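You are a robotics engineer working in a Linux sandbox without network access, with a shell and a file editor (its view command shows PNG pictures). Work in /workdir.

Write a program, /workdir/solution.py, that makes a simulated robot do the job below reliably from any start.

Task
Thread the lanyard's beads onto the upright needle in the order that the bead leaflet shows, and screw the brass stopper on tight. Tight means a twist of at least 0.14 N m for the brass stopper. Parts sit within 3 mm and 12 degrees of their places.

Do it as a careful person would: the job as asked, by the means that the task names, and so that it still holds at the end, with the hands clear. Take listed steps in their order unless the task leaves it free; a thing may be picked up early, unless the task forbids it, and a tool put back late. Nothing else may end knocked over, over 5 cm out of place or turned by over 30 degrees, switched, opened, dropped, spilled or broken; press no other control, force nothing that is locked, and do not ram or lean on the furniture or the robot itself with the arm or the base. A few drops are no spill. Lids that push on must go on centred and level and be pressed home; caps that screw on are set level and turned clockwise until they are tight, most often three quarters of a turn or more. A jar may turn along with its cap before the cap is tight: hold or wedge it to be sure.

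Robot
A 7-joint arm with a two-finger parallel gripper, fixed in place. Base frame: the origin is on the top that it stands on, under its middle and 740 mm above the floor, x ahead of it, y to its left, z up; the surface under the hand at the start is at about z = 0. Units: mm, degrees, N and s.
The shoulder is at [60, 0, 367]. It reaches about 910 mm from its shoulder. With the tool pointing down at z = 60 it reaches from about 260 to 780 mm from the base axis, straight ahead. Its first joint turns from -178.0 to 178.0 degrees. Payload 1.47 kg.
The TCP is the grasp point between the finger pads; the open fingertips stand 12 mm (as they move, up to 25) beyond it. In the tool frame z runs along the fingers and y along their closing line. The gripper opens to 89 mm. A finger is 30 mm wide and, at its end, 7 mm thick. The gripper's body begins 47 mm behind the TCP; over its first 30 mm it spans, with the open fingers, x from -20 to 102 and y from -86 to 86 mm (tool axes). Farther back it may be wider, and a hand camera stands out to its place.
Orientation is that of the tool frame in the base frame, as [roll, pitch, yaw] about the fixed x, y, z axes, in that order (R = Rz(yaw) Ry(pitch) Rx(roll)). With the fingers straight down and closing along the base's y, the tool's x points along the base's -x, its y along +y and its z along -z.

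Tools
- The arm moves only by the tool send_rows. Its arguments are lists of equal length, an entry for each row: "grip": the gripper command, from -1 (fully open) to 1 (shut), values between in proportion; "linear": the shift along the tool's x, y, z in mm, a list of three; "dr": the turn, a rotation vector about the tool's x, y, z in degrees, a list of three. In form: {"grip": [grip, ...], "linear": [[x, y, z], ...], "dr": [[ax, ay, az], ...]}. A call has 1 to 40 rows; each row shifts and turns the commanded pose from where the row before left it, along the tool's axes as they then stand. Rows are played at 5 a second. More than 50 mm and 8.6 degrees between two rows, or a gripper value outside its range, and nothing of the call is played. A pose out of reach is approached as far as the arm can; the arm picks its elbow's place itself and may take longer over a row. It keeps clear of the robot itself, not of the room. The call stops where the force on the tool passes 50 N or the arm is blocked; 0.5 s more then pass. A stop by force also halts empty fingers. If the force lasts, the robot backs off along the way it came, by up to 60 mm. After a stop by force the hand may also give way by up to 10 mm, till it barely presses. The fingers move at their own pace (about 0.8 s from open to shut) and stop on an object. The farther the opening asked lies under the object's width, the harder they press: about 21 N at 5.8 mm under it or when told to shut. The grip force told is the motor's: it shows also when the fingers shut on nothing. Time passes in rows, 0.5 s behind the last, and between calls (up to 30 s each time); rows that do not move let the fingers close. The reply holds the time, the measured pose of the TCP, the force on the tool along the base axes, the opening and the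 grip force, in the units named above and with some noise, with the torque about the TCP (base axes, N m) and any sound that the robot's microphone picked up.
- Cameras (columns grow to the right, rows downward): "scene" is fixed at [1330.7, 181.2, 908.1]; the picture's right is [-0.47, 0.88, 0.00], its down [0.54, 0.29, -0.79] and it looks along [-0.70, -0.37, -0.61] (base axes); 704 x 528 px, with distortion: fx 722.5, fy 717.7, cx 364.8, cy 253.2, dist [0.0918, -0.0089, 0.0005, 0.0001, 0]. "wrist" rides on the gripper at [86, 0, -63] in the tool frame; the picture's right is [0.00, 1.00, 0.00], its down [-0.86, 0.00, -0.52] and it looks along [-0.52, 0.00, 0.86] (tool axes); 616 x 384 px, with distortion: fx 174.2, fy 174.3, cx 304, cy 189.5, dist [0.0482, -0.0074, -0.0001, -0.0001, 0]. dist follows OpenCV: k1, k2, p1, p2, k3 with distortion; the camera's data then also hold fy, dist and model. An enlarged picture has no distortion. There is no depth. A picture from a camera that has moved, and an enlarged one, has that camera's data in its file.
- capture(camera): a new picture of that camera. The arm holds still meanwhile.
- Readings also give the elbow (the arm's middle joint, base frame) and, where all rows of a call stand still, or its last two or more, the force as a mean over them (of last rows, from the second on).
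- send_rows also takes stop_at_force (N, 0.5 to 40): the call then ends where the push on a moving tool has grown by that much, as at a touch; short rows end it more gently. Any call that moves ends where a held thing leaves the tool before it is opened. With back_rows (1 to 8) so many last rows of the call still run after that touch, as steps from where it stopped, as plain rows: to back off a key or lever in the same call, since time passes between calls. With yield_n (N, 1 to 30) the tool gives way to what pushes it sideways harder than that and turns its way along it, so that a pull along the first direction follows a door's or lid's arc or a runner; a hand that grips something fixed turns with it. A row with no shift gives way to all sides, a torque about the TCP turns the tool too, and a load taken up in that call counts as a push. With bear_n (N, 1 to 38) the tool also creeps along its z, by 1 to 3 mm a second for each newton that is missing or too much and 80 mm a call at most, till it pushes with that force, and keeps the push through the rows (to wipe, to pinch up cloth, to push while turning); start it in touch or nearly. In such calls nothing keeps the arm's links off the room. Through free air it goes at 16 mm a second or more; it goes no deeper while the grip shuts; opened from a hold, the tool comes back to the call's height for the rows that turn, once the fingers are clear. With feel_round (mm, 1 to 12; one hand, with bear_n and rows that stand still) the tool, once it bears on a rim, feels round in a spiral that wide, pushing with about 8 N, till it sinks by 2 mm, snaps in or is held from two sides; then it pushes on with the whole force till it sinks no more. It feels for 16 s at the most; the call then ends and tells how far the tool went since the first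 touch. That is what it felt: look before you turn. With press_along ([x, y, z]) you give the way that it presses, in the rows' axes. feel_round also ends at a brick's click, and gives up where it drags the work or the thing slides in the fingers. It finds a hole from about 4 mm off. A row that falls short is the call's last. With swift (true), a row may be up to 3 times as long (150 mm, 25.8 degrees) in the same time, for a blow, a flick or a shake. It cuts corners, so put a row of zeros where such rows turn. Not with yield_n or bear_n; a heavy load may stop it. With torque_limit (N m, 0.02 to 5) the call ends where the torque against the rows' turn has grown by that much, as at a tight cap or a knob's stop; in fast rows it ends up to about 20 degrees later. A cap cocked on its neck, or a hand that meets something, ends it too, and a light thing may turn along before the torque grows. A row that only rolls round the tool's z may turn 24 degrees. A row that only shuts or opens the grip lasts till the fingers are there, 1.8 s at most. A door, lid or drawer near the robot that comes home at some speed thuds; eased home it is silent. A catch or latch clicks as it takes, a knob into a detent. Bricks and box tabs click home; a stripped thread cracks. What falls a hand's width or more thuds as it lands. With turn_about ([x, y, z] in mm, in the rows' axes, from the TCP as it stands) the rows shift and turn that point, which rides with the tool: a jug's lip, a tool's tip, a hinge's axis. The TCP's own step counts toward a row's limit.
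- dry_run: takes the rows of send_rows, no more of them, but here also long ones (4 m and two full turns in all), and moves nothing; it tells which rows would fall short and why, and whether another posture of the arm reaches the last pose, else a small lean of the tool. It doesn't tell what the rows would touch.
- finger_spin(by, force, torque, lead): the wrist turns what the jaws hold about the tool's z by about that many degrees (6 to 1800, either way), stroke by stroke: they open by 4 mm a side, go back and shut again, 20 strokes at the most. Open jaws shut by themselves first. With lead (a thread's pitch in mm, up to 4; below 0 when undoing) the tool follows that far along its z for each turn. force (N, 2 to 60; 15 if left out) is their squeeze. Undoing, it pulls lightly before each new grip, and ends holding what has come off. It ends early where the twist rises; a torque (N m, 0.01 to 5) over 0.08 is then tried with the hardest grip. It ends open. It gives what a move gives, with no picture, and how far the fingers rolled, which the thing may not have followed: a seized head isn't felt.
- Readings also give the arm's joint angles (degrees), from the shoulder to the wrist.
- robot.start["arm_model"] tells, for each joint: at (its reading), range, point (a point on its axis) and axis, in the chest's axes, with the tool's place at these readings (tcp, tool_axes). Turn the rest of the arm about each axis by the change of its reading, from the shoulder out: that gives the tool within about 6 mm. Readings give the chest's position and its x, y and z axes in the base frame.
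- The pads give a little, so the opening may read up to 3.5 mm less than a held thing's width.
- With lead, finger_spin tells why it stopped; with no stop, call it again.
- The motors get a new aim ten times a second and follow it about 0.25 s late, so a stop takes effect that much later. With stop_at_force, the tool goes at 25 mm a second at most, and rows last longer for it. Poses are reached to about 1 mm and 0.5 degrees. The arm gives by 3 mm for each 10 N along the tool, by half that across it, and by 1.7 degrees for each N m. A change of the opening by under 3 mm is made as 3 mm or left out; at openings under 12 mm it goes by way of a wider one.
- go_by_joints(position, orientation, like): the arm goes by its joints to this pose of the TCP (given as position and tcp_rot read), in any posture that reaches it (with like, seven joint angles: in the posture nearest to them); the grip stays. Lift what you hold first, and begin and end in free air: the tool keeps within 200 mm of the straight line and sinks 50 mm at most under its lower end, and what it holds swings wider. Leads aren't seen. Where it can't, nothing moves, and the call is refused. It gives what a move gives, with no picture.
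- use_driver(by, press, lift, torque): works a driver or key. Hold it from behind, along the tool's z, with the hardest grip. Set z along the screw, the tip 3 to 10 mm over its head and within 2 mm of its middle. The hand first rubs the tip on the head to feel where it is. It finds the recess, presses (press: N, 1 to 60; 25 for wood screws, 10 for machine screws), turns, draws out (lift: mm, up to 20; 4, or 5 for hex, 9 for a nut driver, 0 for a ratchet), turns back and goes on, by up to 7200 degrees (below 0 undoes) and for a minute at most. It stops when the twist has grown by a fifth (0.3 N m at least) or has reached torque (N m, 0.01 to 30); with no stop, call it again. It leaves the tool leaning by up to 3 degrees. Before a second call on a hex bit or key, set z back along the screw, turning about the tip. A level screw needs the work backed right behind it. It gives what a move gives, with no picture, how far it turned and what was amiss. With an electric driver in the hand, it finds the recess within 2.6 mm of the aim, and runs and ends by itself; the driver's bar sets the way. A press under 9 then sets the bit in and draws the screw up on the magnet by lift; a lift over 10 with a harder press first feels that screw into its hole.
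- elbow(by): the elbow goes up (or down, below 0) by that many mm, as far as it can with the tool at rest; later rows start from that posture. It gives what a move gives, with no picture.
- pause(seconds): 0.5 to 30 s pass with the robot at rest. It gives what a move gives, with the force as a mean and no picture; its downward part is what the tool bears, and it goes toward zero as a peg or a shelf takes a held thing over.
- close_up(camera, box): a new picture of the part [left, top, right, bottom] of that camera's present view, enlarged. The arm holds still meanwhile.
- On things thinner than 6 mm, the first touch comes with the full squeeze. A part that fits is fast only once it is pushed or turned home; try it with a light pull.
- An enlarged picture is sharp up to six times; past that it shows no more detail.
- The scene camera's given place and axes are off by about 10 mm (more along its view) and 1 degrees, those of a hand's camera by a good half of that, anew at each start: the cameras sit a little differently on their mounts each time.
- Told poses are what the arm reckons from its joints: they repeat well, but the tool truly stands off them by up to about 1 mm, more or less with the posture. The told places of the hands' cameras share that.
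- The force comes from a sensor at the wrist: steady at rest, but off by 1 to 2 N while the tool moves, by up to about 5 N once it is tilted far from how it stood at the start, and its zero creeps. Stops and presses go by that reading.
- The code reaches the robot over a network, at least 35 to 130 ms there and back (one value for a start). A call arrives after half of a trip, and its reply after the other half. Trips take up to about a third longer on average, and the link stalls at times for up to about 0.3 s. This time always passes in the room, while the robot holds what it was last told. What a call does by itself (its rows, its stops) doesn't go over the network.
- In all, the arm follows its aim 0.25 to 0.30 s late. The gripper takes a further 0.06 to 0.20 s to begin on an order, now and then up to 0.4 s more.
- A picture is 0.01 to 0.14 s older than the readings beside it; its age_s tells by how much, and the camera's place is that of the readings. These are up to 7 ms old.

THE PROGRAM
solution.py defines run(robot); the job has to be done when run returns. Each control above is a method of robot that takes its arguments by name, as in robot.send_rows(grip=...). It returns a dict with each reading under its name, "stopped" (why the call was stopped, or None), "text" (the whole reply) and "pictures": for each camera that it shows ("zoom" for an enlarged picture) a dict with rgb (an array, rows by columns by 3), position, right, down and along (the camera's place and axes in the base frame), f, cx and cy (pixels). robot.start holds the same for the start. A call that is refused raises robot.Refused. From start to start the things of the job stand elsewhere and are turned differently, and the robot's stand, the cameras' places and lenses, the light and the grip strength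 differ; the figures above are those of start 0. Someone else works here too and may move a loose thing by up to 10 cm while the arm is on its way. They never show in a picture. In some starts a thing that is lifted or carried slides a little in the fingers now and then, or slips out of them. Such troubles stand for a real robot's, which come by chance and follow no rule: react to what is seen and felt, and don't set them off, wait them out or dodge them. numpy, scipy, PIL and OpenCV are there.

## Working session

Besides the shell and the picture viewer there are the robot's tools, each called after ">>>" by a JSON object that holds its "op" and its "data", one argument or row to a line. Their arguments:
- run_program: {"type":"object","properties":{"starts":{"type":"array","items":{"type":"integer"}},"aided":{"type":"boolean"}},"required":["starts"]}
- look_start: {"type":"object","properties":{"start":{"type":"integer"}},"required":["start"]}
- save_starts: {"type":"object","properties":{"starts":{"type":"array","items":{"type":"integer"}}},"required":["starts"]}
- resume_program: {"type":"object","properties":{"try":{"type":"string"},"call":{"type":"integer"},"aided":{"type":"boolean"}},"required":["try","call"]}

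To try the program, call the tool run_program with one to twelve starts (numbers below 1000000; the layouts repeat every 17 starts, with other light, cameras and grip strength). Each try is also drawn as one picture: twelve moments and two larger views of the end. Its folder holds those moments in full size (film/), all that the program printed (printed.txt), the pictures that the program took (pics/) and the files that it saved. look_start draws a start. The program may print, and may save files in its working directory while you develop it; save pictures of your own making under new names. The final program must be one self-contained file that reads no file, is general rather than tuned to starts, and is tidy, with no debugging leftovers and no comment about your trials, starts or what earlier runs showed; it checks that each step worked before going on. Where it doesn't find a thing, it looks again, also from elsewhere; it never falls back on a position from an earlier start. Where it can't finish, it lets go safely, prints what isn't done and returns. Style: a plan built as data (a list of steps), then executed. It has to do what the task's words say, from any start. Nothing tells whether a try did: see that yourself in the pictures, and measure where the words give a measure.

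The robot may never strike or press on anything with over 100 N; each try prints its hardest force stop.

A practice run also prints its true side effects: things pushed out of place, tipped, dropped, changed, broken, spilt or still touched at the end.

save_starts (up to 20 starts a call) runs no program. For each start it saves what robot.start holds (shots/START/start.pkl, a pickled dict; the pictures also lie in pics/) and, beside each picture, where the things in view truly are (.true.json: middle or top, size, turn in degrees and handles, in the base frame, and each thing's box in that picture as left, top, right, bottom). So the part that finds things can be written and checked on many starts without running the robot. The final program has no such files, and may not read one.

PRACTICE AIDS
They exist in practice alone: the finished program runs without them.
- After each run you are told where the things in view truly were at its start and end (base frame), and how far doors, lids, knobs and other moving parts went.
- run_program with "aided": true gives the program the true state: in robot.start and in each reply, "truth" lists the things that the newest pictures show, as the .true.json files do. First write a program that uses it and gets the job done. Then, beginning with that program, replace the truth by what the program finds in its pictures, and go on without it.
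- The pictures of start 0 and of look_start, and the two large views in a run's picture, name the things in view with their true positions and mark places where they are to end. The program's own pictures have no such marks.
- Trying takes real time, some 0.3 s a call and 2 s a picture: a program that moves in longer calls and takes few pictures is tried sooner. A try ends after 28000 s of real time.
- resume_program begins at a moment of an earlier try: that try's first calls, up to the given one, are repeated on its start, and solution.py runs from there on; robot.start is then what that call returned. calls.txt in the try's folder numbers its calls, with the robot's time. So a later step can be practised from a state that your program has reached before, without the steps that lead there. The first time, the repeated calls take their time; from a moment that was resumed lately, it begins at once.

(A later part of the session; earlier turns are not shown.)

```bash
cd /workdir; sed -n 260,282p src/g_job.py; cat src/f_plan.py
```

```text
            if station:
                self.glance(*station)
            else:
                self.note(self.sight_from_afar())
            yield

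    def sight_from_afar(self):
        """What the fixed camera shows, shifted so that the block is where it belongs."""
        view = View(self.robot.capture(camera="scene")["pictures"]["scene"])
        wood = table_colour([view])
        block = find_block(view, wood)
        if block and apart(block[0], self.bench.needle) < 40:
            view.told_origin += at_height(self.bench.needle - block[0], 0.0)
        return sight_parts(view, wood)

    def locate(self, item, near):
        """A part that is the item, with its pose."""
        def candidates():
            parts = [part for part in self.bench.parts
                     if part.item == item or part.item is None and part.family == item.family]
            return sorted(parts, key=lambda part: (part.item is None, apart(part.place, near)))

        for _ in chain([None], self.searches(near)):


# ---------------------------------------------------------------- room for the hand

FINGER_LIFT, SPARE_ROOM = 1.0, 2.0
STEEPEST_LEAN = 62.0
STAND_LOW, STAND_HIGH = np.array([-130.0, -135.0, 85.0]), np.array([160.0, 210.0, 85.0])


def finger_tip(opening):
    """How far the fingertips stand beyond the TCP."""
    return float(np.interp(opening, [20.0, 40.0, 60.0, FULL_OPENING], [FINGER_TIP, 24.7, 21.8, 12.0]))


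def hand_boxes(opening):
    """The low and high corners, in the tool frame, of boxes that hold the hand."""
    half, tip = opening / 2, finger_tip(opening)
    boxes = [((-15.5, half, tip - 10), (15.5, half + 7, tip)), ((-15.5, -half - 7, tip - 10), (15.5, -half, tip)),
             ((-15.5, half, -17), (15.5, half + 14, tip - 10)), ((-15.5, -half - 14, -17), (15.5, -half, tip - 10)),
             ((-13, -half - 50, -60), (13, half + 50, -17)), ((-30, -52, -82), (30, 52, -47)),
             ((-37, -50, -152), (37, 50, -82)), ((-56, -25, -118), (0, 25, -82)), ((0, -15, -125), (109, 15, -63))]
    return np.array(boxes, float).transpose(1, 0, 2)


def lattice(low, high, spacing):
    axes = [np.linspace(a, b, 1 + int(np.ceil((b - a) / spacing))) for a, b in zip(low, high)]
    return np.stack(np.meshgrid(*axes), -1).reshape(-1, len(axes))


def balls(points, radius):
    return np.column_stack([points, np.full(len(points), radius)])


@dataclass(eq=False)
class Part:
    """A loose part. Its item is None until it is recognised, its fit while its pose is in doubt."""
    family: str
    place: np.ndarray
    item: Item = None
    fit: Fit = None


class Bench:
    """What is known to stand on the table."""

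    def __init__(self, needle, block_yaw, board, views, wood):
        self.needle, self.block_yaw, self.board = at_height(needle, 0.0), block_yaw, board
        self.stack_top = BLOCK_TOP
        self.parts = []
        self.bare_maps = [(view, colour_masks(view.rgb, wood)["table"]) for view in views]

    def forget(self, part):
        self.parts = [other for other in self.parts if other is not part]

    def is_bare(self, points):
        """Which places on the table some picture has shown as bare wood."""
        shares = [view.sample(mask, points.reshape(1, -1, 3))[0] for view, mask in self.bare_maps]
        return np.nan_to_num(shares).max(0) > 0.5

    def bare_share(self, place, radius):
        points = place + np.concatenate([share * radius * ring(12) for share in (0.2, 0.6, 1.0)]) @ np.eye(3)[:2]
        return float(self.is_bare(points).mean())

    def over_block(self, place, half, margin=0.0):
        return bool((abs((place - self.needle) @ turn(UP, self.block_yaw))[:2] < half + margin).all())

    def ground_at(self, place):
        return BLOCK_TOP if self.over_block(place, BLOCK_HALF) else 0.0

    def behind_leaflet_foot(self, points):
        return (points - self.board.foot) @ heading(self.board.back)

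    def hides(self, eye, point):
        """Whether the leaflet or the needle stands between a camera and a point."""
        line = np.linspace(point, eye, 60)
        behind = self.behind_leaflet_foot(line) - line[:, 2] * np.tan(np.radians(BOARD_LEAN))
        beside = abs((line - self.board.foot) @ heading(self.board.back + 90))
        off_needle = np.hypot(*(line - self.needle)[:, :2].T) - np.where(line[:, 2] < self.stack_top, 26, 15)
        return bool(((behind > 0) & (beside < BOARD_WIDTH / 2) & (line[:, 2] < 270)).any()
                    or ((off_needle < 0) & (line[:, 2] > point[2] + 25) & (line[:, 2] < NEEDLE_TOP)).any())

    def obstacles(self, without=None):
        """Balls (x, y, z, radius) that fill what the hand must keep off, with some room to spare."""
        block = np.vstack([lattice([*(4 - BLOCK_HALF), 6.0], [*(BLOCK_HALF - 4), BLOCK_TOP - 4], 10.0),
                           lattice([*(4 - TABS_HALF), TABS_TOP - 5], [*(TABS_HALF - 4), TABS_TOP - 5], 9.0)])
        others = [part.place for part in self.parts if part is not without]
        return np.vstack([
            balls(self.needle + block @ turn(UP, self.block_yaw).T, 6.0),
            balls(self.needle + lattice([0, 0, BLOCK_TOP], [0, 0, NEEDLE_TOP - 2], 6.0), 7.0),
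            balls(self.needle + lattice([0, 0, 10.0], [0, 0, self.stack_top - 10], 8.0), 16.0),
            balls(self.board.points(*lattice([0, 0], [BOARD_WIDTH, BOARD_HEIGHT], 15.0).T), 5.0),
            balls(lattice(STAND_LOW, STAND_HIGH, 30.0), 22.0),
            balls(np.reshape(others, (-1, 3)), 14.0)])

    def clearance(self, pose, opening, obstacles):
        """The least gap between the arm and the room; below zero if the pose cannot be taken.

        A gap at the arm's links counts for less, because the arm picks its own posture.
        """
        joints = pose.wrist_points()
        if joints is None:
            return -np.inf
        low, high = hand_boxes(opening)
        own = ((obstacles[:, :3] - pose.position) @ pose.rotation)[:, None]
        gaps = [np.linalg.norm(own - np.clip(own, low, high), axis=-1).min(1) - obstacles[:, 3]]
        hand, wrist, elbow = joints
        bulge = wrist + FOREARM_BULGE * heading(bearing(wrist - SHOULDER) - 90)
        for start, end in ((pose.position - 200 * pose.rotation[:, 2], hand), (hand, wrist), (wrist, elbow),
                           (wrist, bulge), (bulge, 0.3 * wrist + 0.7 * elbow)):
            share = np.clip((obstacles[:, :3] - start) @ (end - start) / ((end - start) ** 2).sum(), 0, 1)
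            gap = np.linalg.norm(obstacles[:, :3] - start - share[:, None] * (end - start), axis=1)
            gap -= LINK_RADIUS + obstacles[:, 3]
            gaps.append(gap if end is hand else np.minimum(gap, gap / 3))
        body = np.array([corner for box in zip(low[4:], high[4:]) for corner in product(*zip(*box))])
        body = pose.position + body @ pose.rotation.T
        return min(np.min(gaps), body[:, 2].min() - 6, joints[:, 2].min() - LINK_RADIUS - 5,
                   BOARD_DEPTH - self.behind_leaflet_foot(body).max())

    def room_for(self, pose, opening, obstacles):
        """The clearance of a pose that is come to from straight above."""
        above = pose.raised_to(TRAVEL_HEIGHT)
        return self.clearance(pose, opening, obstacles) if above.wrist_points() is not None else -np.inf


# ---------------------------------------------------------------- grasps

@dataclass(frozen=True)
class Grasp:
    """A way to take a part: "thread" it as it is held, or first "erect" or "shift" it on the table."""
    purpose: str
    yaw: float
    lean: float
    offset: float
    opening: float

    def cover(self, fit):
        """How far the fingertips pass the part's middle when they are just off the ground."""
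        sine, cosine = np.sin(np.radians(self.lean)), np.cos(np.radians(self.lean))
        height = fit.shape.reach(fit.frame, -UP) - FINGER_LIFT
        return (height - self.offset * sine - FINGER_HALF_WIDTH * abs(sine)) / cosine

    def purchase(self, fit):
        """How far inside the pads' edges the part is pinched."""
        sine, cosine = np.sin(np.radians(self.lean)), np.cos(np.radians(self.lean))
        rises = (0.0, 0.6 * fit.shape.shoulder * (fit.tilt == 0))
        return max(min(FINGER_HALF_WIDTH - abs(self.offset + rise * sine), self.cover(fit) + rise * cosine) for rise in rises)

    def pose_at(self, fit):
        """The pose with the part's middle at the offset along the tool's x."""
        pose = Pose(fit.centre, self.yaw, self.lean)
        return pose.shifted(-pose.rotation @ [self.offset, 0.0, FINGER_TIP - self.cover(fit)])


def shifting_holds(fit):
    """Pairs of a lean and an offset that hold a part well enough to carry it, each with how little it is liked."""
    for lean in (0, 6, -6, 10, -10, 15, -15, 22, -22, 30, -30, 36, 42, 48, 54, 60):
        offsets = np.arange(-13.0, 13.1, 0.5)
        purchases = np.array([Grasp("shift", 0.0, lean, offset, 0.0).purchase(fit) for offset in offsets])
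        firmest = offsets[np.argmax(purchases - abs(offsets) / 100)]
        for offset, purchase in zip(offsets, purchases):
            if offset == firmest or (abs(offset) in (5.0, 7.0, 10.0) and purchase > 2.0):
                yield abs(lean) / 20 + max(0.0, 5.0 - purchase) / 4 + (offset != firmest) / 4, lean, offset


def possible_grasps(fit):
    """Grasps of a part, each with how little it is liked."""
    shape, outward = fit.shape, bearing(fit.centre - SHOULDER)
    yaws = every_way = outward + np.arange(-150.0, 151.0, 10.0)
    lengthwise = [bearing(fit.axis)] + [bearing(-fit.axis)] * (len(shape.open_ends) == 2 and fit.tilt > 75)
    askew = []
    if fit.tilt == 0 and shape.has_flats:
        yaws = bearing(fit.frame[:, 0]) + 90 + np.arange(0, 360, 60)
        askew = every_way
    elif 0 < fit.tilt <= 150 and shape is not ROUND:
        yaws = bearing(fit.axis) + np.arange(0, 360, 90)
        askew = every_way
    holds = list(shifting_holds(fit))
    for spare, dislike in ((16.0, 0.0), (8.0, 0.6)):
        opening = 24.0 + spare if fit.tilt else shape.width + spare
        if fit.tilt == 0:
            for yaw in yaws:
                yield dislike, Grasp("thread", yaw, 0.0, 0.0, opening)
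        else:
            for yaw, slant in product(yaws if fit.tilt > 150 else lengthwise, (0, 7, -7, 14, -14)):
                lean = float(np.clip(STEEPEST_LEAN - fit.tilt, -8, 0))
                yield dislike + abs(slant) / 10, Grasp("erect", yaw + slant, lean, -5.5, opening)
        for looseness, lean, offset in holds:
            for yaw in yaws:
                yield dislike + 4 + looseness, Grasp("shift", yaw, lean, offset, opening)
            for yaw in askew:
                yield dislike + 7 + looseness, Grasp("shift", yaw, lean, offset, 25.0 + spare)


def choose_grasp(bench, part, tried):
    """The best grasp for which there is room, or None. Grasps like those already tried are liked less."""
    obstacles, ranked = bench.obstacles(without=part), []
    nearest = obstacles[np.argsort(np.hypot(*(obstacles[:, :2] - part.place[:2]).T))[:200]]
    outward = bearing(part.place - SHOULDER)
    for dislike, grasp in possible_grasps(part.fit):
        spin = wrap(grasp.yaw - outward)
        sideways = abs(grasp.lean * np.sin(np.radians(spin)))
        repeats = sum(max(0.0, 1 - abs(wrap(old.yaw - grasp.yaw)) / 40) for old in tried if old.purpose == grasp.purpose)
        if sideways < 45:
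            ranked.append((dislike + abs(spin) / 250 + sideways / 25 + 1.5 * repeats, grasp))
    best, least = None, np.inf
    for dislike, grasp in sorted(ranked, key=lambda entry: entry[0]):
        if dislike >= least:
            break
        pose = grasp.pose_at(part.fit)
        if bench.clearance(pose, grasp.opening, nearest) > -SPARE_ROOM:
            room = bench.room_for(pose, grasp.opening, obstacles)
            dislike += max(0, 8 - room) / 6 + 6 * (room < 0)
            if room > -SPARE_ROOM and dislike < least:
                best, least = grasp, dislike
    return best


@dataclass(frozen=True)
class Hold:
    """A part in the fingers: its middle and frame in the tool frame."""
    part: Part
    shape: Shape
    centre: np.ndarray
    frame: np.ndarray

    def centre_at(self, pose):
        return pose.position + pose.rotation @ self.centre

    def set_at(self, place, yaw, lean):
        """The pose in which the part or a finger just touches the table, with the part over that place."""
        pose = Pose(at_height(place, 0.0), yaw, lean)
        rotation = pose.rotation
        fingers = FINGER_HALF_WIDTH * abs(rotation[2, 0]) - FINGER_TIP * rotation[2, 2] + (rotation @ self.centre)[2]
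        return pose.shifted(max(self.shape.reach(rotation @ self.frame, -UP), fingers) * UP - rotation @ self.centre)


def choose_spot(bench, hold, lean, spin, near, spoilt):
    """The pose in which to set a held part on a free, well reachable spot near a place, or None."""
    obstacles = np.vstack([bench.obstacles(without=hold.part), balls(np.reshape(spoilt, (-1, 3)), 30.0)])
    low = obstacles[obstacles[:, 2] < 40]
    middle = bearing(bench.needle - SHOULDER)
    spots = [at_height(SHOULDER + reach * heading(middle + swing), 0.0)
             for reach in np.arange(520.0 if lean > 45 else 400.0, 661.0, 20.0) for swing in np.arange(-40.0, 41.0, 2.5)]

    def dislike(spot):
        gap = (np.hypot(*(low[:, :2] - spot[:2]).T) - low[:, 3]).min()
        return apart(spot, near) / 200 + max(0, 70 - gap) / 8 + max(0, 120 - apart(spot, bench.needle)) / 10

    for spot in sorted(spots, key=dislike):
        pose = hold.set_at(spot, bearing(spot - SHOULDER) + spin, lean)
        if bench.behind_leaflet_foot(spot) < -50 and bench.bare_share(spot, 70) > 0.85 \
                and bench.room_for(pose, 44.0, obstacles) > 6 \
                and (lean < 45 or bench.bare_share(at_height(pose.wrist_points()[1], 0.0), 45) > 0.6):
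            return pose
    return None
```

```bash
cd /workdir; cat src/b_view.py src/c_find.py; cat dev/spy.py dev/lg2.sh dev/x_entry.py
```

```text
# ---------------------------------------------------------------- pictures

def values_at(image, pixels):
    """The image at a grid of pixels; nan outside of it."""
    return cv2.remap(image.astype(np.float32), pixels.clip(-9, 9999).astype(np.float32), None, cv2.INTER_LINEAR,
                     borderMode=cv2.BORDER_CONSTANT, borderValue=(np.nan,) * 4)


class View:
    """A picture with its camera. mount is the error of the told camera pose: a shift and a turn."""

    def __init__(self, picture, mount=None):
        self.rgb = np.asarray(picture["rgb"], np.float32)
        self.height, self.width = self.rgb.shape[:2]
        self.focal = float(picture["f"])
        self.matrix = np.array([[self.focal, 0, picture["cx"]],
                                [0, picture.get("fy", self.focal), picture["cy"]], [0, 0, 1.0]])
        self.distortion = np.array(picture.get("dist", np.zeros(5)), float)
        self.told_origin = np.array(picture["position"], float)
        self.told_axes = np.array([picture["right"], picture["down"], picture["along"]], float).T
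        self.mount = np.zeros(6) if mount is None else mount

    @property
    def origin(self):
        return self.told_origin + self.told_axes @ self.mount[:3]

    @property
    def axes(self):
        return self.told_axes @ turn(self.mount[3:], 1.0)

    def own_rays(self, pixels):
        flat = cv2.undistortPoints(np.array(pixels, float).reshape(-1, 1, 2), self.matrix, self.distortion)
        return unit(np.column_stack([flat[:, 0], np.ones(len(flat))]))

    def rays(self, pixels):
        return self.own_rays(pixels) @ self.axes.T

    def on_plane(self, pixels, z):
        rays = self.rays(pixels)
        return self.origin + rays * ((z - self.origin[2]) / np.minimum(rays[:, 2:], -1e-3))

    def own_pixels(self, points):
        flat = points[..., :2] / np.maximum(points[..., 2:], 1e-3)
        square = np.minimum((flat ** 2).sum(-1, keepdims=True), 5.0)
        flat = flat * (1 + self.distortion[0] * square + self.distortion[1] * square ** 2)
        return flat * np.diag(self.matrix)[:2] + self.matrix[:2, 2]

    def pixels(self, points):
        return self.own_pixels((np.asarray(points, float) - self.origin) @ self.axes)

    def scale(self, point):
        """Pixels for each mm at that point."""
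        return self.focal / max((point - self.origin) @ self.axes[:, 2], 1.0)

    def shows(self, points, margin=0.0):
        pixels = self.pixels(points)
        return ((pixels >= margin) & (pixels <= np.array([self.width, self.height]) - 1 - margin)).all(-1)

    def sample(self, image, points):
        """The image at a grid of places in the room; nan where they are out of the picture."""
        return values_at(image, self.pixels(points))


class HandCamera:
    """Takes pictures with the wrist camera and foretells what it would see from other poses."""

    def __init__(self, arm):
        self.arm = arm
        self.mount = np.zeros(6)
        self.model = View(arm.reading["pictures"]["wrist"], self.mount)
        self.size = np.array([self.model.width, self.model.height])
        self.offset = arm.rotation.T @ (self.model.told_origin - arm.position)
        self.tilt = arm.rotation.T @ self.model.told_axes

    def placed(self, pose):
        view = copy(self.model)
        view.told_origin, view.told_axes = pose.position + pose.rotation @ self.offset, pose.rotation @ self.tilt
        return view

    def sees(self, pose, points, margin=12.0):
        """Which points would be in the picture and clear of the hand."""
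        view = self.placed(pose)
        rays = (np.asarray(points, float) - view.origin) @ pose.rotation
        return view.shows(points, margin) & (rays[..., 2] > 0) & (-rays[..., 0] < CLEAR_OF_HAND * rays[..., 2])

    def part(self, middle, zoom):
        """A picture enlarged about a pixel of the whole view."""
        box = np.ceil(self.size / zoom)
        corner = np.clip(np.round(middle - box / 2), 0, self.size - box)
        reply = self.arm.robot.close_up(camera="wrist", box=[int(edge) for edge in (*corner, *(corner + box))])
        return View(reply["pictures"]["zoom"], self.mount)

    def around(self, points, margin):
        """The largest picture that shows the points with so many mm around them."""
        view, points = self.placed(self.arm.pose), np.atleast_2d(points)
        pixels = view.pixels(points[:, None] + margin * np.vstack([view.axes.T[:2], -view.axes.T[:2]])).reshape(-1, 2)
        zoom = (self.size / np.ptp(pixels, axis=0)).min()
        return self.part((pixels.min(0) + pixels.max(0)) / 2, np.clip(zoom, 1.0, SHARPEST_ZOOM))


def table_colour(views):
    """The median of the pixels in the pictures' middles that look like light wood."""
    pixels = np.concatenate([view.rgb[view.height // 5:-view.height // 3:2, view.width // 4:-view.width // 4:2]
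                             .reshape(-1, 3) for view in views])
    red, green, blue = pixels.T
    wooden = (green > 70) & (red > 1.05 * green) & (red < 1.4 * green) & (blue > 0.55 * green) & (blue < 0.83 * green)
    return np.median(pixels[wooden] if wooden.any() else pixels, axis=0)


def wood_in(rgb, wood):
    """The table's colour at the brightness that it has in this picture."""
    shares = rgb[::4, ::4].reshape(-1, 3) / wood
    shades = shares.mean(1)[(np.ptp(shares, axis=1) < 0.16 * shares.mean(1)) & (shares.mean(1) > 0.3)]
    return wood * np.median(shades) if len(shades) > 100 else wood


def tones(rgb, wood, blur=0.7):
    """Log redness, log blueness and log brightness of each pixel; all are zero for the table."""
    logs = np.log((cv2.GaussianBlur(rgb, (0, 0), blur) + 10) / (wood + 10))
    return logs[..., 0] - logs[..., 1], logs[..., 2] - logs[..., 1], logs.mean(-1)


def colour_masks(rgb, wood):
    """Which pixels have each family of colours."""
    red, blue, light = tones(rgb, wood)
    bare = (abs(red) < 0.14) & (blue > -0.3) & (blue < 0.08) & (light > -0.85)
    return {
        "table": bare,
        "paper": (abs(red + 0.04) < 0.1) & (blue > 0.1) & (blue < 0.36) & (light > -0.3),
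        "block": (red > 0.1) & (red < 0.62) & (abs(blue) < 0.25) & (light < -0.35),
        "reddish": (red > 0.36) & (red + 0.3 * blue > 0.2) & (red + 0.55 * light > 0.12),
        "yellowish": (blue < -0.42) & (red > -0.12) & (red + 0.3 * blue <= 0.2),
        "green": (red < -0.17) & (blue < 0.08),
        "blue": (blue > 0.4) & (red < 0.02),
        "black": (abs(red + 0.03) < 0.17) & (abs(blue - 0.05) < 0.35) & ((light < -0.95) | ((blue > 0.08) & (light < -0.3))),
    }


def disc_kernel(radius):
    size = 2 * max(int(round(radius)), 1) + 1
    return cv2.getStructuringElement(cv2.MORPH_ELLIPSE, (size, size))


def outlines(mask, smallest):
    contours, _ = cv2.findContours(mask.astype(np.uint8), cv2.RETR_EXTERNAL, cv2.CHAIN_APPROX_NONE)
    return [contour[:, 0] for contour in contours if cv2.contourArea(contour) >= smallest]


def patches(mask, scale, widest):
    """The outlines in a mask. A patch wider than so many mm is cut apart at its narrow places."""
    def filled(outline):
        return cv2.fillPoly(np.zeros(mask.shape, np.uint8), [outline], 1)

    kernel = disc_kernel(4.0 * scale)
    for outline in outlines(mask, 20):
        if 2 * cv2.minEnclosingCircle(outline)[1] < widest * scale:
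            yield outline
        else:
            for core in outlines(cv2.erode(filled(outline), kernel), 1):
                yield from outlines(cv2.dilate(filled(core), kernel), 20)


def share_around(mask, outline, near, far):
    """The share of the mask in a band from near to far pixels outside an outline."""
    low = np.maximum(outline.min(0) - int(far) - 1, 0).astype(int)
    high = (outline.max(0) + int(far) + 2).astype(int)
    window = mask[low[1]:high[1], low[0]:high[0]]
    outside = np.ones(window.shape, np.uint8)
    cv2.fillConvexPoly(outside, cv2.convexHull((outline - low).astype(np.int32)), 0)
    distance = cv2.distanceTransform(outside, cv2.DIST_L2, 3)
    band = (distance > near) & (distance <= far)
    return float(window[band].mean()) if band.any() else 0.0


def find_block(view, wood):
    """The middle of the top and the bearing of the long side of the needle's block, or None."""
    masks = colour_masks(view.rgb, wood)
    best, least = None, 1.0
    for outline in outlines(cv2.morphologyEx(masks["block"].astype(np.uint8), cv2.MORPH_OPEN, disc_kernel(2)), 120):
        flat = view.on_plane(outline, BLOCK_TOP)[:, :2].astype(np.float32)
        middle, sides, angle = cv2.minAreaRect(flat)
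        middle = at_height(middle, BLOCK_TOP)
        scale = view.scale(middle)
        misfit = np.abs(np.sort(sides)[::-1] - 2 * BLOCK_HALF).max() / 30
        if misfit < 1:
            misfit += 1.5 * (1 - share_around(masks["table"], outline, 3 * scale, 30 * scale))
        if misfit < least:
            best, least = (middle, angle + 90.0 * (sides[1] > sides[0])), misfit
    return best


@dataclass(frozen=True)
class Board:
    """A leaning leaflet: the middle of its foot edge and the bearing in which it leans back."""
    foot: np.ndarray
    back: float

    def points(self, across, down):
        """Places on the page, in mm from its top left corner."""
        right = heading(self.back - 90)
        rising = np.sin(np.radians(BOARD_LEAN)) * heading(self.back) + np.cos(np.radians(BOARD_LEAN)) * UP
        across, down = np.asarray(across, float)[..., None], np.asarray(down, float)[..., None]
        return self.foot + (across - BOARD_WIDTH / 2) * right + (BOARD_HEIGHT - down) * rising


def find_board(views, wood, near):
    """The leaflet whose foot edge best faces a place from close by, or None."""
    cell, half = 3.0, 170
    steps = np.arange(-half, half + 1) * cell
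    grid = at_height(near, 0.0) + np.stack([*np.meshgrid(steps, steps), np.zeros((len(steps),) * 2)], -1)
    total, count = np.zeros(grid.shape[:2]), np.zeros(grid.shape[:2])
    for view in views:
        masks = colour_masks(view.rgb, wood)
        seen = np.nan_to_num(view.sample(masks["paper"].astype(float) - masks["table"], grid))
        total, count = total + seen, count + abs(seen)
    paper = (total / np.maximum(count, 1)).astype(np.float32)
    length, found = int(BOARD_WIDTH / cell), []
    for back in np.arange(0.0, 360.0, 1.0):
        axes = np.column_stack([heading(back)[:2], heading(back - 90)[:2]])
        warp = np.column_stack([axes, half - axes @ [0, half]])
        turned = cv2.warpAffine(paper, warp, (half * 2 // 3, 2 * half + 1), flags=cv2.INTER_LINEAR | cv2.WARP_INVERSE_MAP)
        strip = cv2.blur(turned, (3, 1))
        edge = np.roll(strip, -2, 1) - np.roll(strip, 2, 1)
        edge[:, :12] = edge[:, -3:] = 0
        whole, end = cv2.blur(edge, (1, length)), cv2.blur(edge, (1, 9))
        score = whole - 0.15 * (np.roll(end, length // 2 + 5, 0) + np.roll(end, -length // 2 - 5, 0))
        score[:length // 2 + 10] = score[-length // 2 - 10:] = 0
        row, column = np.unravel_index(np.argmax(score), score.shape)
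        foot = at_height(near[:2] + axes @ [column * cell, (row - half) * cell], 0.0)
        found.append((score[row, column], Board(foot, back)))
    score, board = max(found, key=lambda entry: entry[0])
    return board if score > 0.9 else None


@dataclass(frozen=True)
class Sighting:
    family: str
    pixel: np.ndarray
    view: View

    @property
    def place(self):
        return self.view.on_plane(self.pixel, 8.0)[0]


FAMILIES = ("reddish", "yellowish", "green", "blue", "black")


def sight_parts(view, wood):
    """Bead-sized patches of one colour family that stand mostly on bare table."""
    masks = colour_masks(view.rgb, wood)
    ground = masks["table"] | masks["block"]
    scale = view.focal / view.origin[2]
    sightings = []
    for family in FAMILIES:
        mask = cv2.morphologyEx(masks[family].astype(np.uint8), cv2.MORPH_CLOSE, disc_kernel(1.2 * scale))
        for outline in patches(mask, scale, 34.0):
            hull = cv2.convexHull(outline)
            moments = cv2.moments(hull)
            pixel = np.array([moments["m10"], moments["m01"]]) / moments["m00"]
            ray, rim = view.rays(pixel)[0], view.rays(hull[:, 0])
            if ray[2] > -0.45 or hull.min() < 2 or (hull.max(0) > [view.width - 3, view.height - 3]).any():
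                continue
            distance = (8.0 - view.origin[2]) / ray[2]
            side = unit(np.cross(ray, view.axes[:, 1]))
            flat = distance * np.column_stack([rim @ side, rim @ np.cross(ray, side)])
            narrow, wide = sorted(np.array(cv2.minAreaRect(flat.astype(np.float32))[1]) + distance / view.focal)
            if not (13 < narrow and 16 < wide < 31 and cv2.contourArea(outline) > 0.7 * moments["m00"]):
                continue
            local = view.scale(view.origin + distance * ray)
            if share_around(ground, outline, 2 + 2 * local, 2 + 12 * local) > 0.6:
                sightings.append(Sighting(family, pixel, view))
    return sightings



def grouped(sightings, within):
    """The sightings sorted into lists that each show one thing."""
    groups = []
    for sighting in sightings:
        near = [group for group in groups if group[0].family == sighting.family
                and apart(middle_of(group), sighting.place) < within]
        if near:
            min(near, key=lambda group: apart(middle_of(group), sighting.place)).append(sighting)
        else:
            groups.append([sighting])
    return groups


def middle_of(sightings):
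    return np.mean([sighting.place for sighting in sightings], axis=0)


def calibrate(mount, landmarks):
    """Sets the mount so that the sightings of each landmark agree, and returns the landmarks' places.

    A landmark is its sightings, its height and the doubt (mm) of that height and of one sighting.
    """
    rows = [(index, sighting.view, sighting.view.own_rays(sighting.pixel)[0], doubt)
            for index, (sightings, _, _, doubt) in enumerate(landmarks) for sighting in sightings]
    index, views, rays, doubts = (np.array(column) for column in zip(*rows))
    origins, axes = np.array([view.told_origin for view in views]), np.array([view.told_axes for view in views])
    heights, height_doubts = np.array([landmark[1:3] for landmark in landmarks]).T

    def misfit(values):
        places = values[6:].reshape(-1, 3)
        own = (np.einsum("ni,nij->nj", places[index] - origins, axes) - values[:3]) @ turn(values[3:6], 1.0)
        return np.concatenate([(np.cross(own, rays) / doubts[:, None]).ravel(), values[:6] / MOUNT_DOUBT,
                               (places[:, 2] - heights) / height_doubts])

    first = [np.mean([sighting.view.on_plane(sighting.pixel, height)[0] for sighting in sightings], axis=0)
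             for sightings, height, _, _ in landmarks]
    values = np.concatenate([mount, np.ravel(first)])
    for loss in ("soft_l1", "cauchy"):
        values = least_squares(misfit, values, loss=loss, f_scale=2.0).x
    mount[:] = values[:6]
    return values[6:].reshape(-1, 3)
"""dev wrapper: logs calls, fits and truth"""
import sys, time, pickle, numpy as np, traceback
import sol
from scipy.spatial.transform import Rotation as Rot
np.set_printoptions(precision=2,suppress=True,linewidth=200)
class Spy:
    def __init__(s,robot): s.r=robot; s.start=robot.start; s.Refused=robot.Refused; s.n=0; s.last=robot.start; s.truth=None
    def __getattr__(s,name):
        f=getattr(s.r,name)
        def call(**kw):
            s.n+=1; r=f(**kw)
            if 'gripper_width' in r: s.last=r
            if r.get('truth') is not None and name in('capture','close_up'): T=r['truth']; s.truth=T['things'] if isinstance(T,dict) else T
            if name not in('close_up','capture'):
                o={k:v for k,v in kw.items() if k not in('grip','linear','dr','position','orientation','like')}
                print('    #%d %.1f %s%s %s'%(s.n,r['time_s'],name[:6],len(kw.get('grip',[])),o or ''),r['position'],r['tcp_rot'],'F',r['ft_force'],'w',r['gripper_width'],np.round(r['joint angles']).astype(int).tolist(),(r['stopped'] or '')[:70],[l for l in r['text'].split('\n') if 'sound' in l or 'rolled' in l] or '')
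            else: print('    #%d pic'%s.n)
            return r
        return call
SAVE=[]; JOB=[]; LEVEL=[]
def nearest(spy,p):
    T=[t for t in spy.truth or [] if t['name'].endswith('bead') or 'stopper' in t['name']]
    if not T: return None
    return min(T,key=lambda t:np.linalg.norm(np.array(t['centre'])-p))
def run(robot,main=None):
    out=sys.stdout; sys.stdout=open('log.txt','w',buffering=1); spy=Spy(robot)
    def show(tag,f):
        if f is None: print('  >>',tag,None); return
        t=nearest(spy,f.centre)
        print('  >>',tag,f.shape.name,f.centre,'tilt %.0f brg %.0f mis %.2f sc %.2f'%(f.tilt,sol.bearing(f.axis),f.misfit,f.score),t and ('TRUE',t['name'][:5],f.centre-t['centre'],t['tilt'],t['yaw']))
    def wrapf(name,after):
        g=getattr(sol,name)
        def w(*a,**k):
            r=g(*a,**k); after(a,r); return r
        setattr(sol,name,w)
    def wrapm(name,after):
        g=getattr(sol.Job,name)
        def w(self,*a,**k):
            try: r=g(self,*a,**k)
            except sol.Failure as e: print('  !!',name,type(e).__name__,e); raise
            after(self,a,r); return r
        setattr(sol.Job,name,w)
    def keep(tag,**k): SAVE.append(dict(tag=tag,n=spy.n,truth=spy.truth,**k))
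    wrapf('fit_in_hand',lambda a,r:(show('hand %s'%((r.centre-a[2])@JOB[0].arm.rotation)[:2].round(1),r),keep('hand',shape=a[0].name,guess=a[2],frame=a[3],line=a[4],opening=spy.last['gripper_width'])))
    wrapf('fit_any_way',lambda a,r:(show('any%d'%len(a[1]),r)))
    wrapf('choose_grasp',lambda a,r:print('  >> grasp',r and (r.purpose,'spin %.0f lean %.0f off %.1f open %.0f'%(r.pose_at(a[1].fit).spin,r.lean,r.offset,r.opening))))
    wrapf('seen_on_needle',lambda a,r:(print('  >> seen',r),keep('stack',item=str(a[1]),centre=a[2])))
    wrapf('calibrate',lambda a,r:print('  >> mount',a[0],r[-1]))
    wrapm('pick',lambda s,a,r:(show('pick',r),print('  >> held',s.hold.centre,'table',np.round(s.table_heights[-1],2))))
    wrapm('size_up',lambda s,a,r:print('  >> size',a[0].family,a[0].place[:2].round(),r and (r[0].colour,sorted((round(m,2),k.name) for k,m in r[0].misfits.items())[:2])))
    g0=sol.carry_out
    def co(step):
        try: g0(step)
        except sol.Failure: raise
        except Exception: traceback.print_exc(file=sys.stdout); raise
    sol.carry_out=co
    g1=sol.Job.confirm
    def cf(self,part):
        old=part.fit; keep('confirm',fit=old,family=part.family); return g1(self,part)
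    sol.Job.confirm=cf
    wrapm('enter',lambda s,a,r:print('  >> entered %.1f'%(r-s.arm.position[2]),((s.arm.position-LEVEL[-1].position)@s.arm.rotation)[:2].round(1),'F',(np.array(s.arm.reading['ft_force'])@s.arm.rotation)[:2].round(0)))
    wrapm('bring_over_needle',lambda s,a,r:LEVEL.append(r))
    wrapm('stopper_gap',lambda s,a,r:print('  >> gap',r))
    wrapm('__init__',lambda s,a,r:JOB.append(s))
    wrapf('choose_spot',lambda a,r:print('  >> spot',r))
    wrapm('measure_needle',lambda s,a,r:print('  >> needle',s.bench.needle,s.needle_yaw,s.bench.block_yaw,s.bench.board))
    wrapm('examine',lambda s,a,r:(print('  >> examined',a[0].family,a[0].place,a[0].item,a[0] in s.bench.parts),keep('examine',place=a[0].place,family=a[0].family)))
    wrapm('take_stock',lambda s,a,r:(print('  >> stock',[(str(p.item),p.place[:2].round().tolist()) for p in s.bench.parts]),keep('stock',mount=s.camera.mount,wood=s.wood)))
    t0=time.time()
    try: (main or sol.run)(spy)
    except Exception: traceback.print_exc(file=sys.stdout)
    print('real %.0f s, cpu %.0f'%(time.time()-t0,time.process_time()))
    if JOB and JOB[0].bench:
        import copy
        b=copy.copy(JOB[0].bench)
        for v,m in b.bare_maps: v.rgb=v.rgb[:1,:1]
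        SAVE.append(dict(tag='end',bench=b,mount=JOB[0].camera.mount,wood=JOB[0].wood))
    pickle.dump(SAVE,open('save.pkl','wb'))
#!/bin/sh
python3 /workdir/dev/lg.py $1 | grep -v "^#[0-9]* [a-z]* [a-z]* |thread([^|]*|hand [^|]*|entered [^|]*|seen True $" | grep -v "!! " | grep -v "^|needle" | sed -E "s/\|spot [^|]*//g; s/ bead True//g; s/ F \[[^]]*\]//g; s/tilt 0 //g; s/; the commanded.*//; s/\{'by[^}]*\}//; s/\['fingers rolled: ([0-9]*)[^]]*\]/r\1/; s/\{'stop_at_force': //; s/,0\.0,/,0,/g; s/stopped in row//; s/\|examined [a-z]* /|ex/g" | grep -v "finger0.* r[0-9]* *\(|seen True \)\?$" | grep -v "^#[0-9]* screw the" | sed -E "s/\|hand \[[^|]*\|entered [^|]*\|seen True/ OK/; s/\|ex\[([-0-9]*)[.0-9]* *([-0-9]*)[^]]*\][^|]*/|ex \1,\2 /g" | cut -c1-${2:-420}
import sol, numpy as np, spy
from sol import *
def main(robot):
    job=Job(robot)
    for s in preparation(job): s.action()
    arm=job.arm
    for item in job.order[:4]:
        def trials(item,yaw):
            above=job.over_tip(yaw,-3.0); tip=above.position[2]-3
            for name,kw in (('plain6',dict(stop_at_force=6.0)),('plain10',dict(stop_at_force=10.0)),('yield',dict(stop_at_force=8.0,yield_n=1.0))):
                for axis in (0,1):
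                    out=[]
                    for off in (0,-1.2,1.2,-2,2,-2.8,2.8):
                        arm.move(above.shifted(above.rotation[:,axis]*off),step=12,rest=1)
                        e=(arm.position-above.position)@above.rotation
                        st=arm.nudge((tip-8-arm.position[2])*UP,1.5,**kw)
                        e2=(arm.position-above.position)@above.rotation
                        F=np.array(arm.reading['ft_force'])@above.rotation
                        out.append((e[axis],'%+.1f>%+.1f,%+.1f d%.1f%s F%+.1f'%(e[axis],e2[axis],e2[1-axis],tip-arm.position[2],'S' if st else '',F[axis])))
                        arm.nudge((above.position[2]+1-arm.position[2])*UP)
                    print('RES',item.shape.name,name,'xy'[axis],' | '.join(t for _,t in sorted(out)))
                old=job.hold.centre; job.bring_over_needle(); print('RES moved',job.hold.centre-old); above=job.over_tip(yaw,-3.0)
            job.slide_on(item,yaw)
        job.mount(item,trials)
def run(robot): spy.run(robot,main)
```

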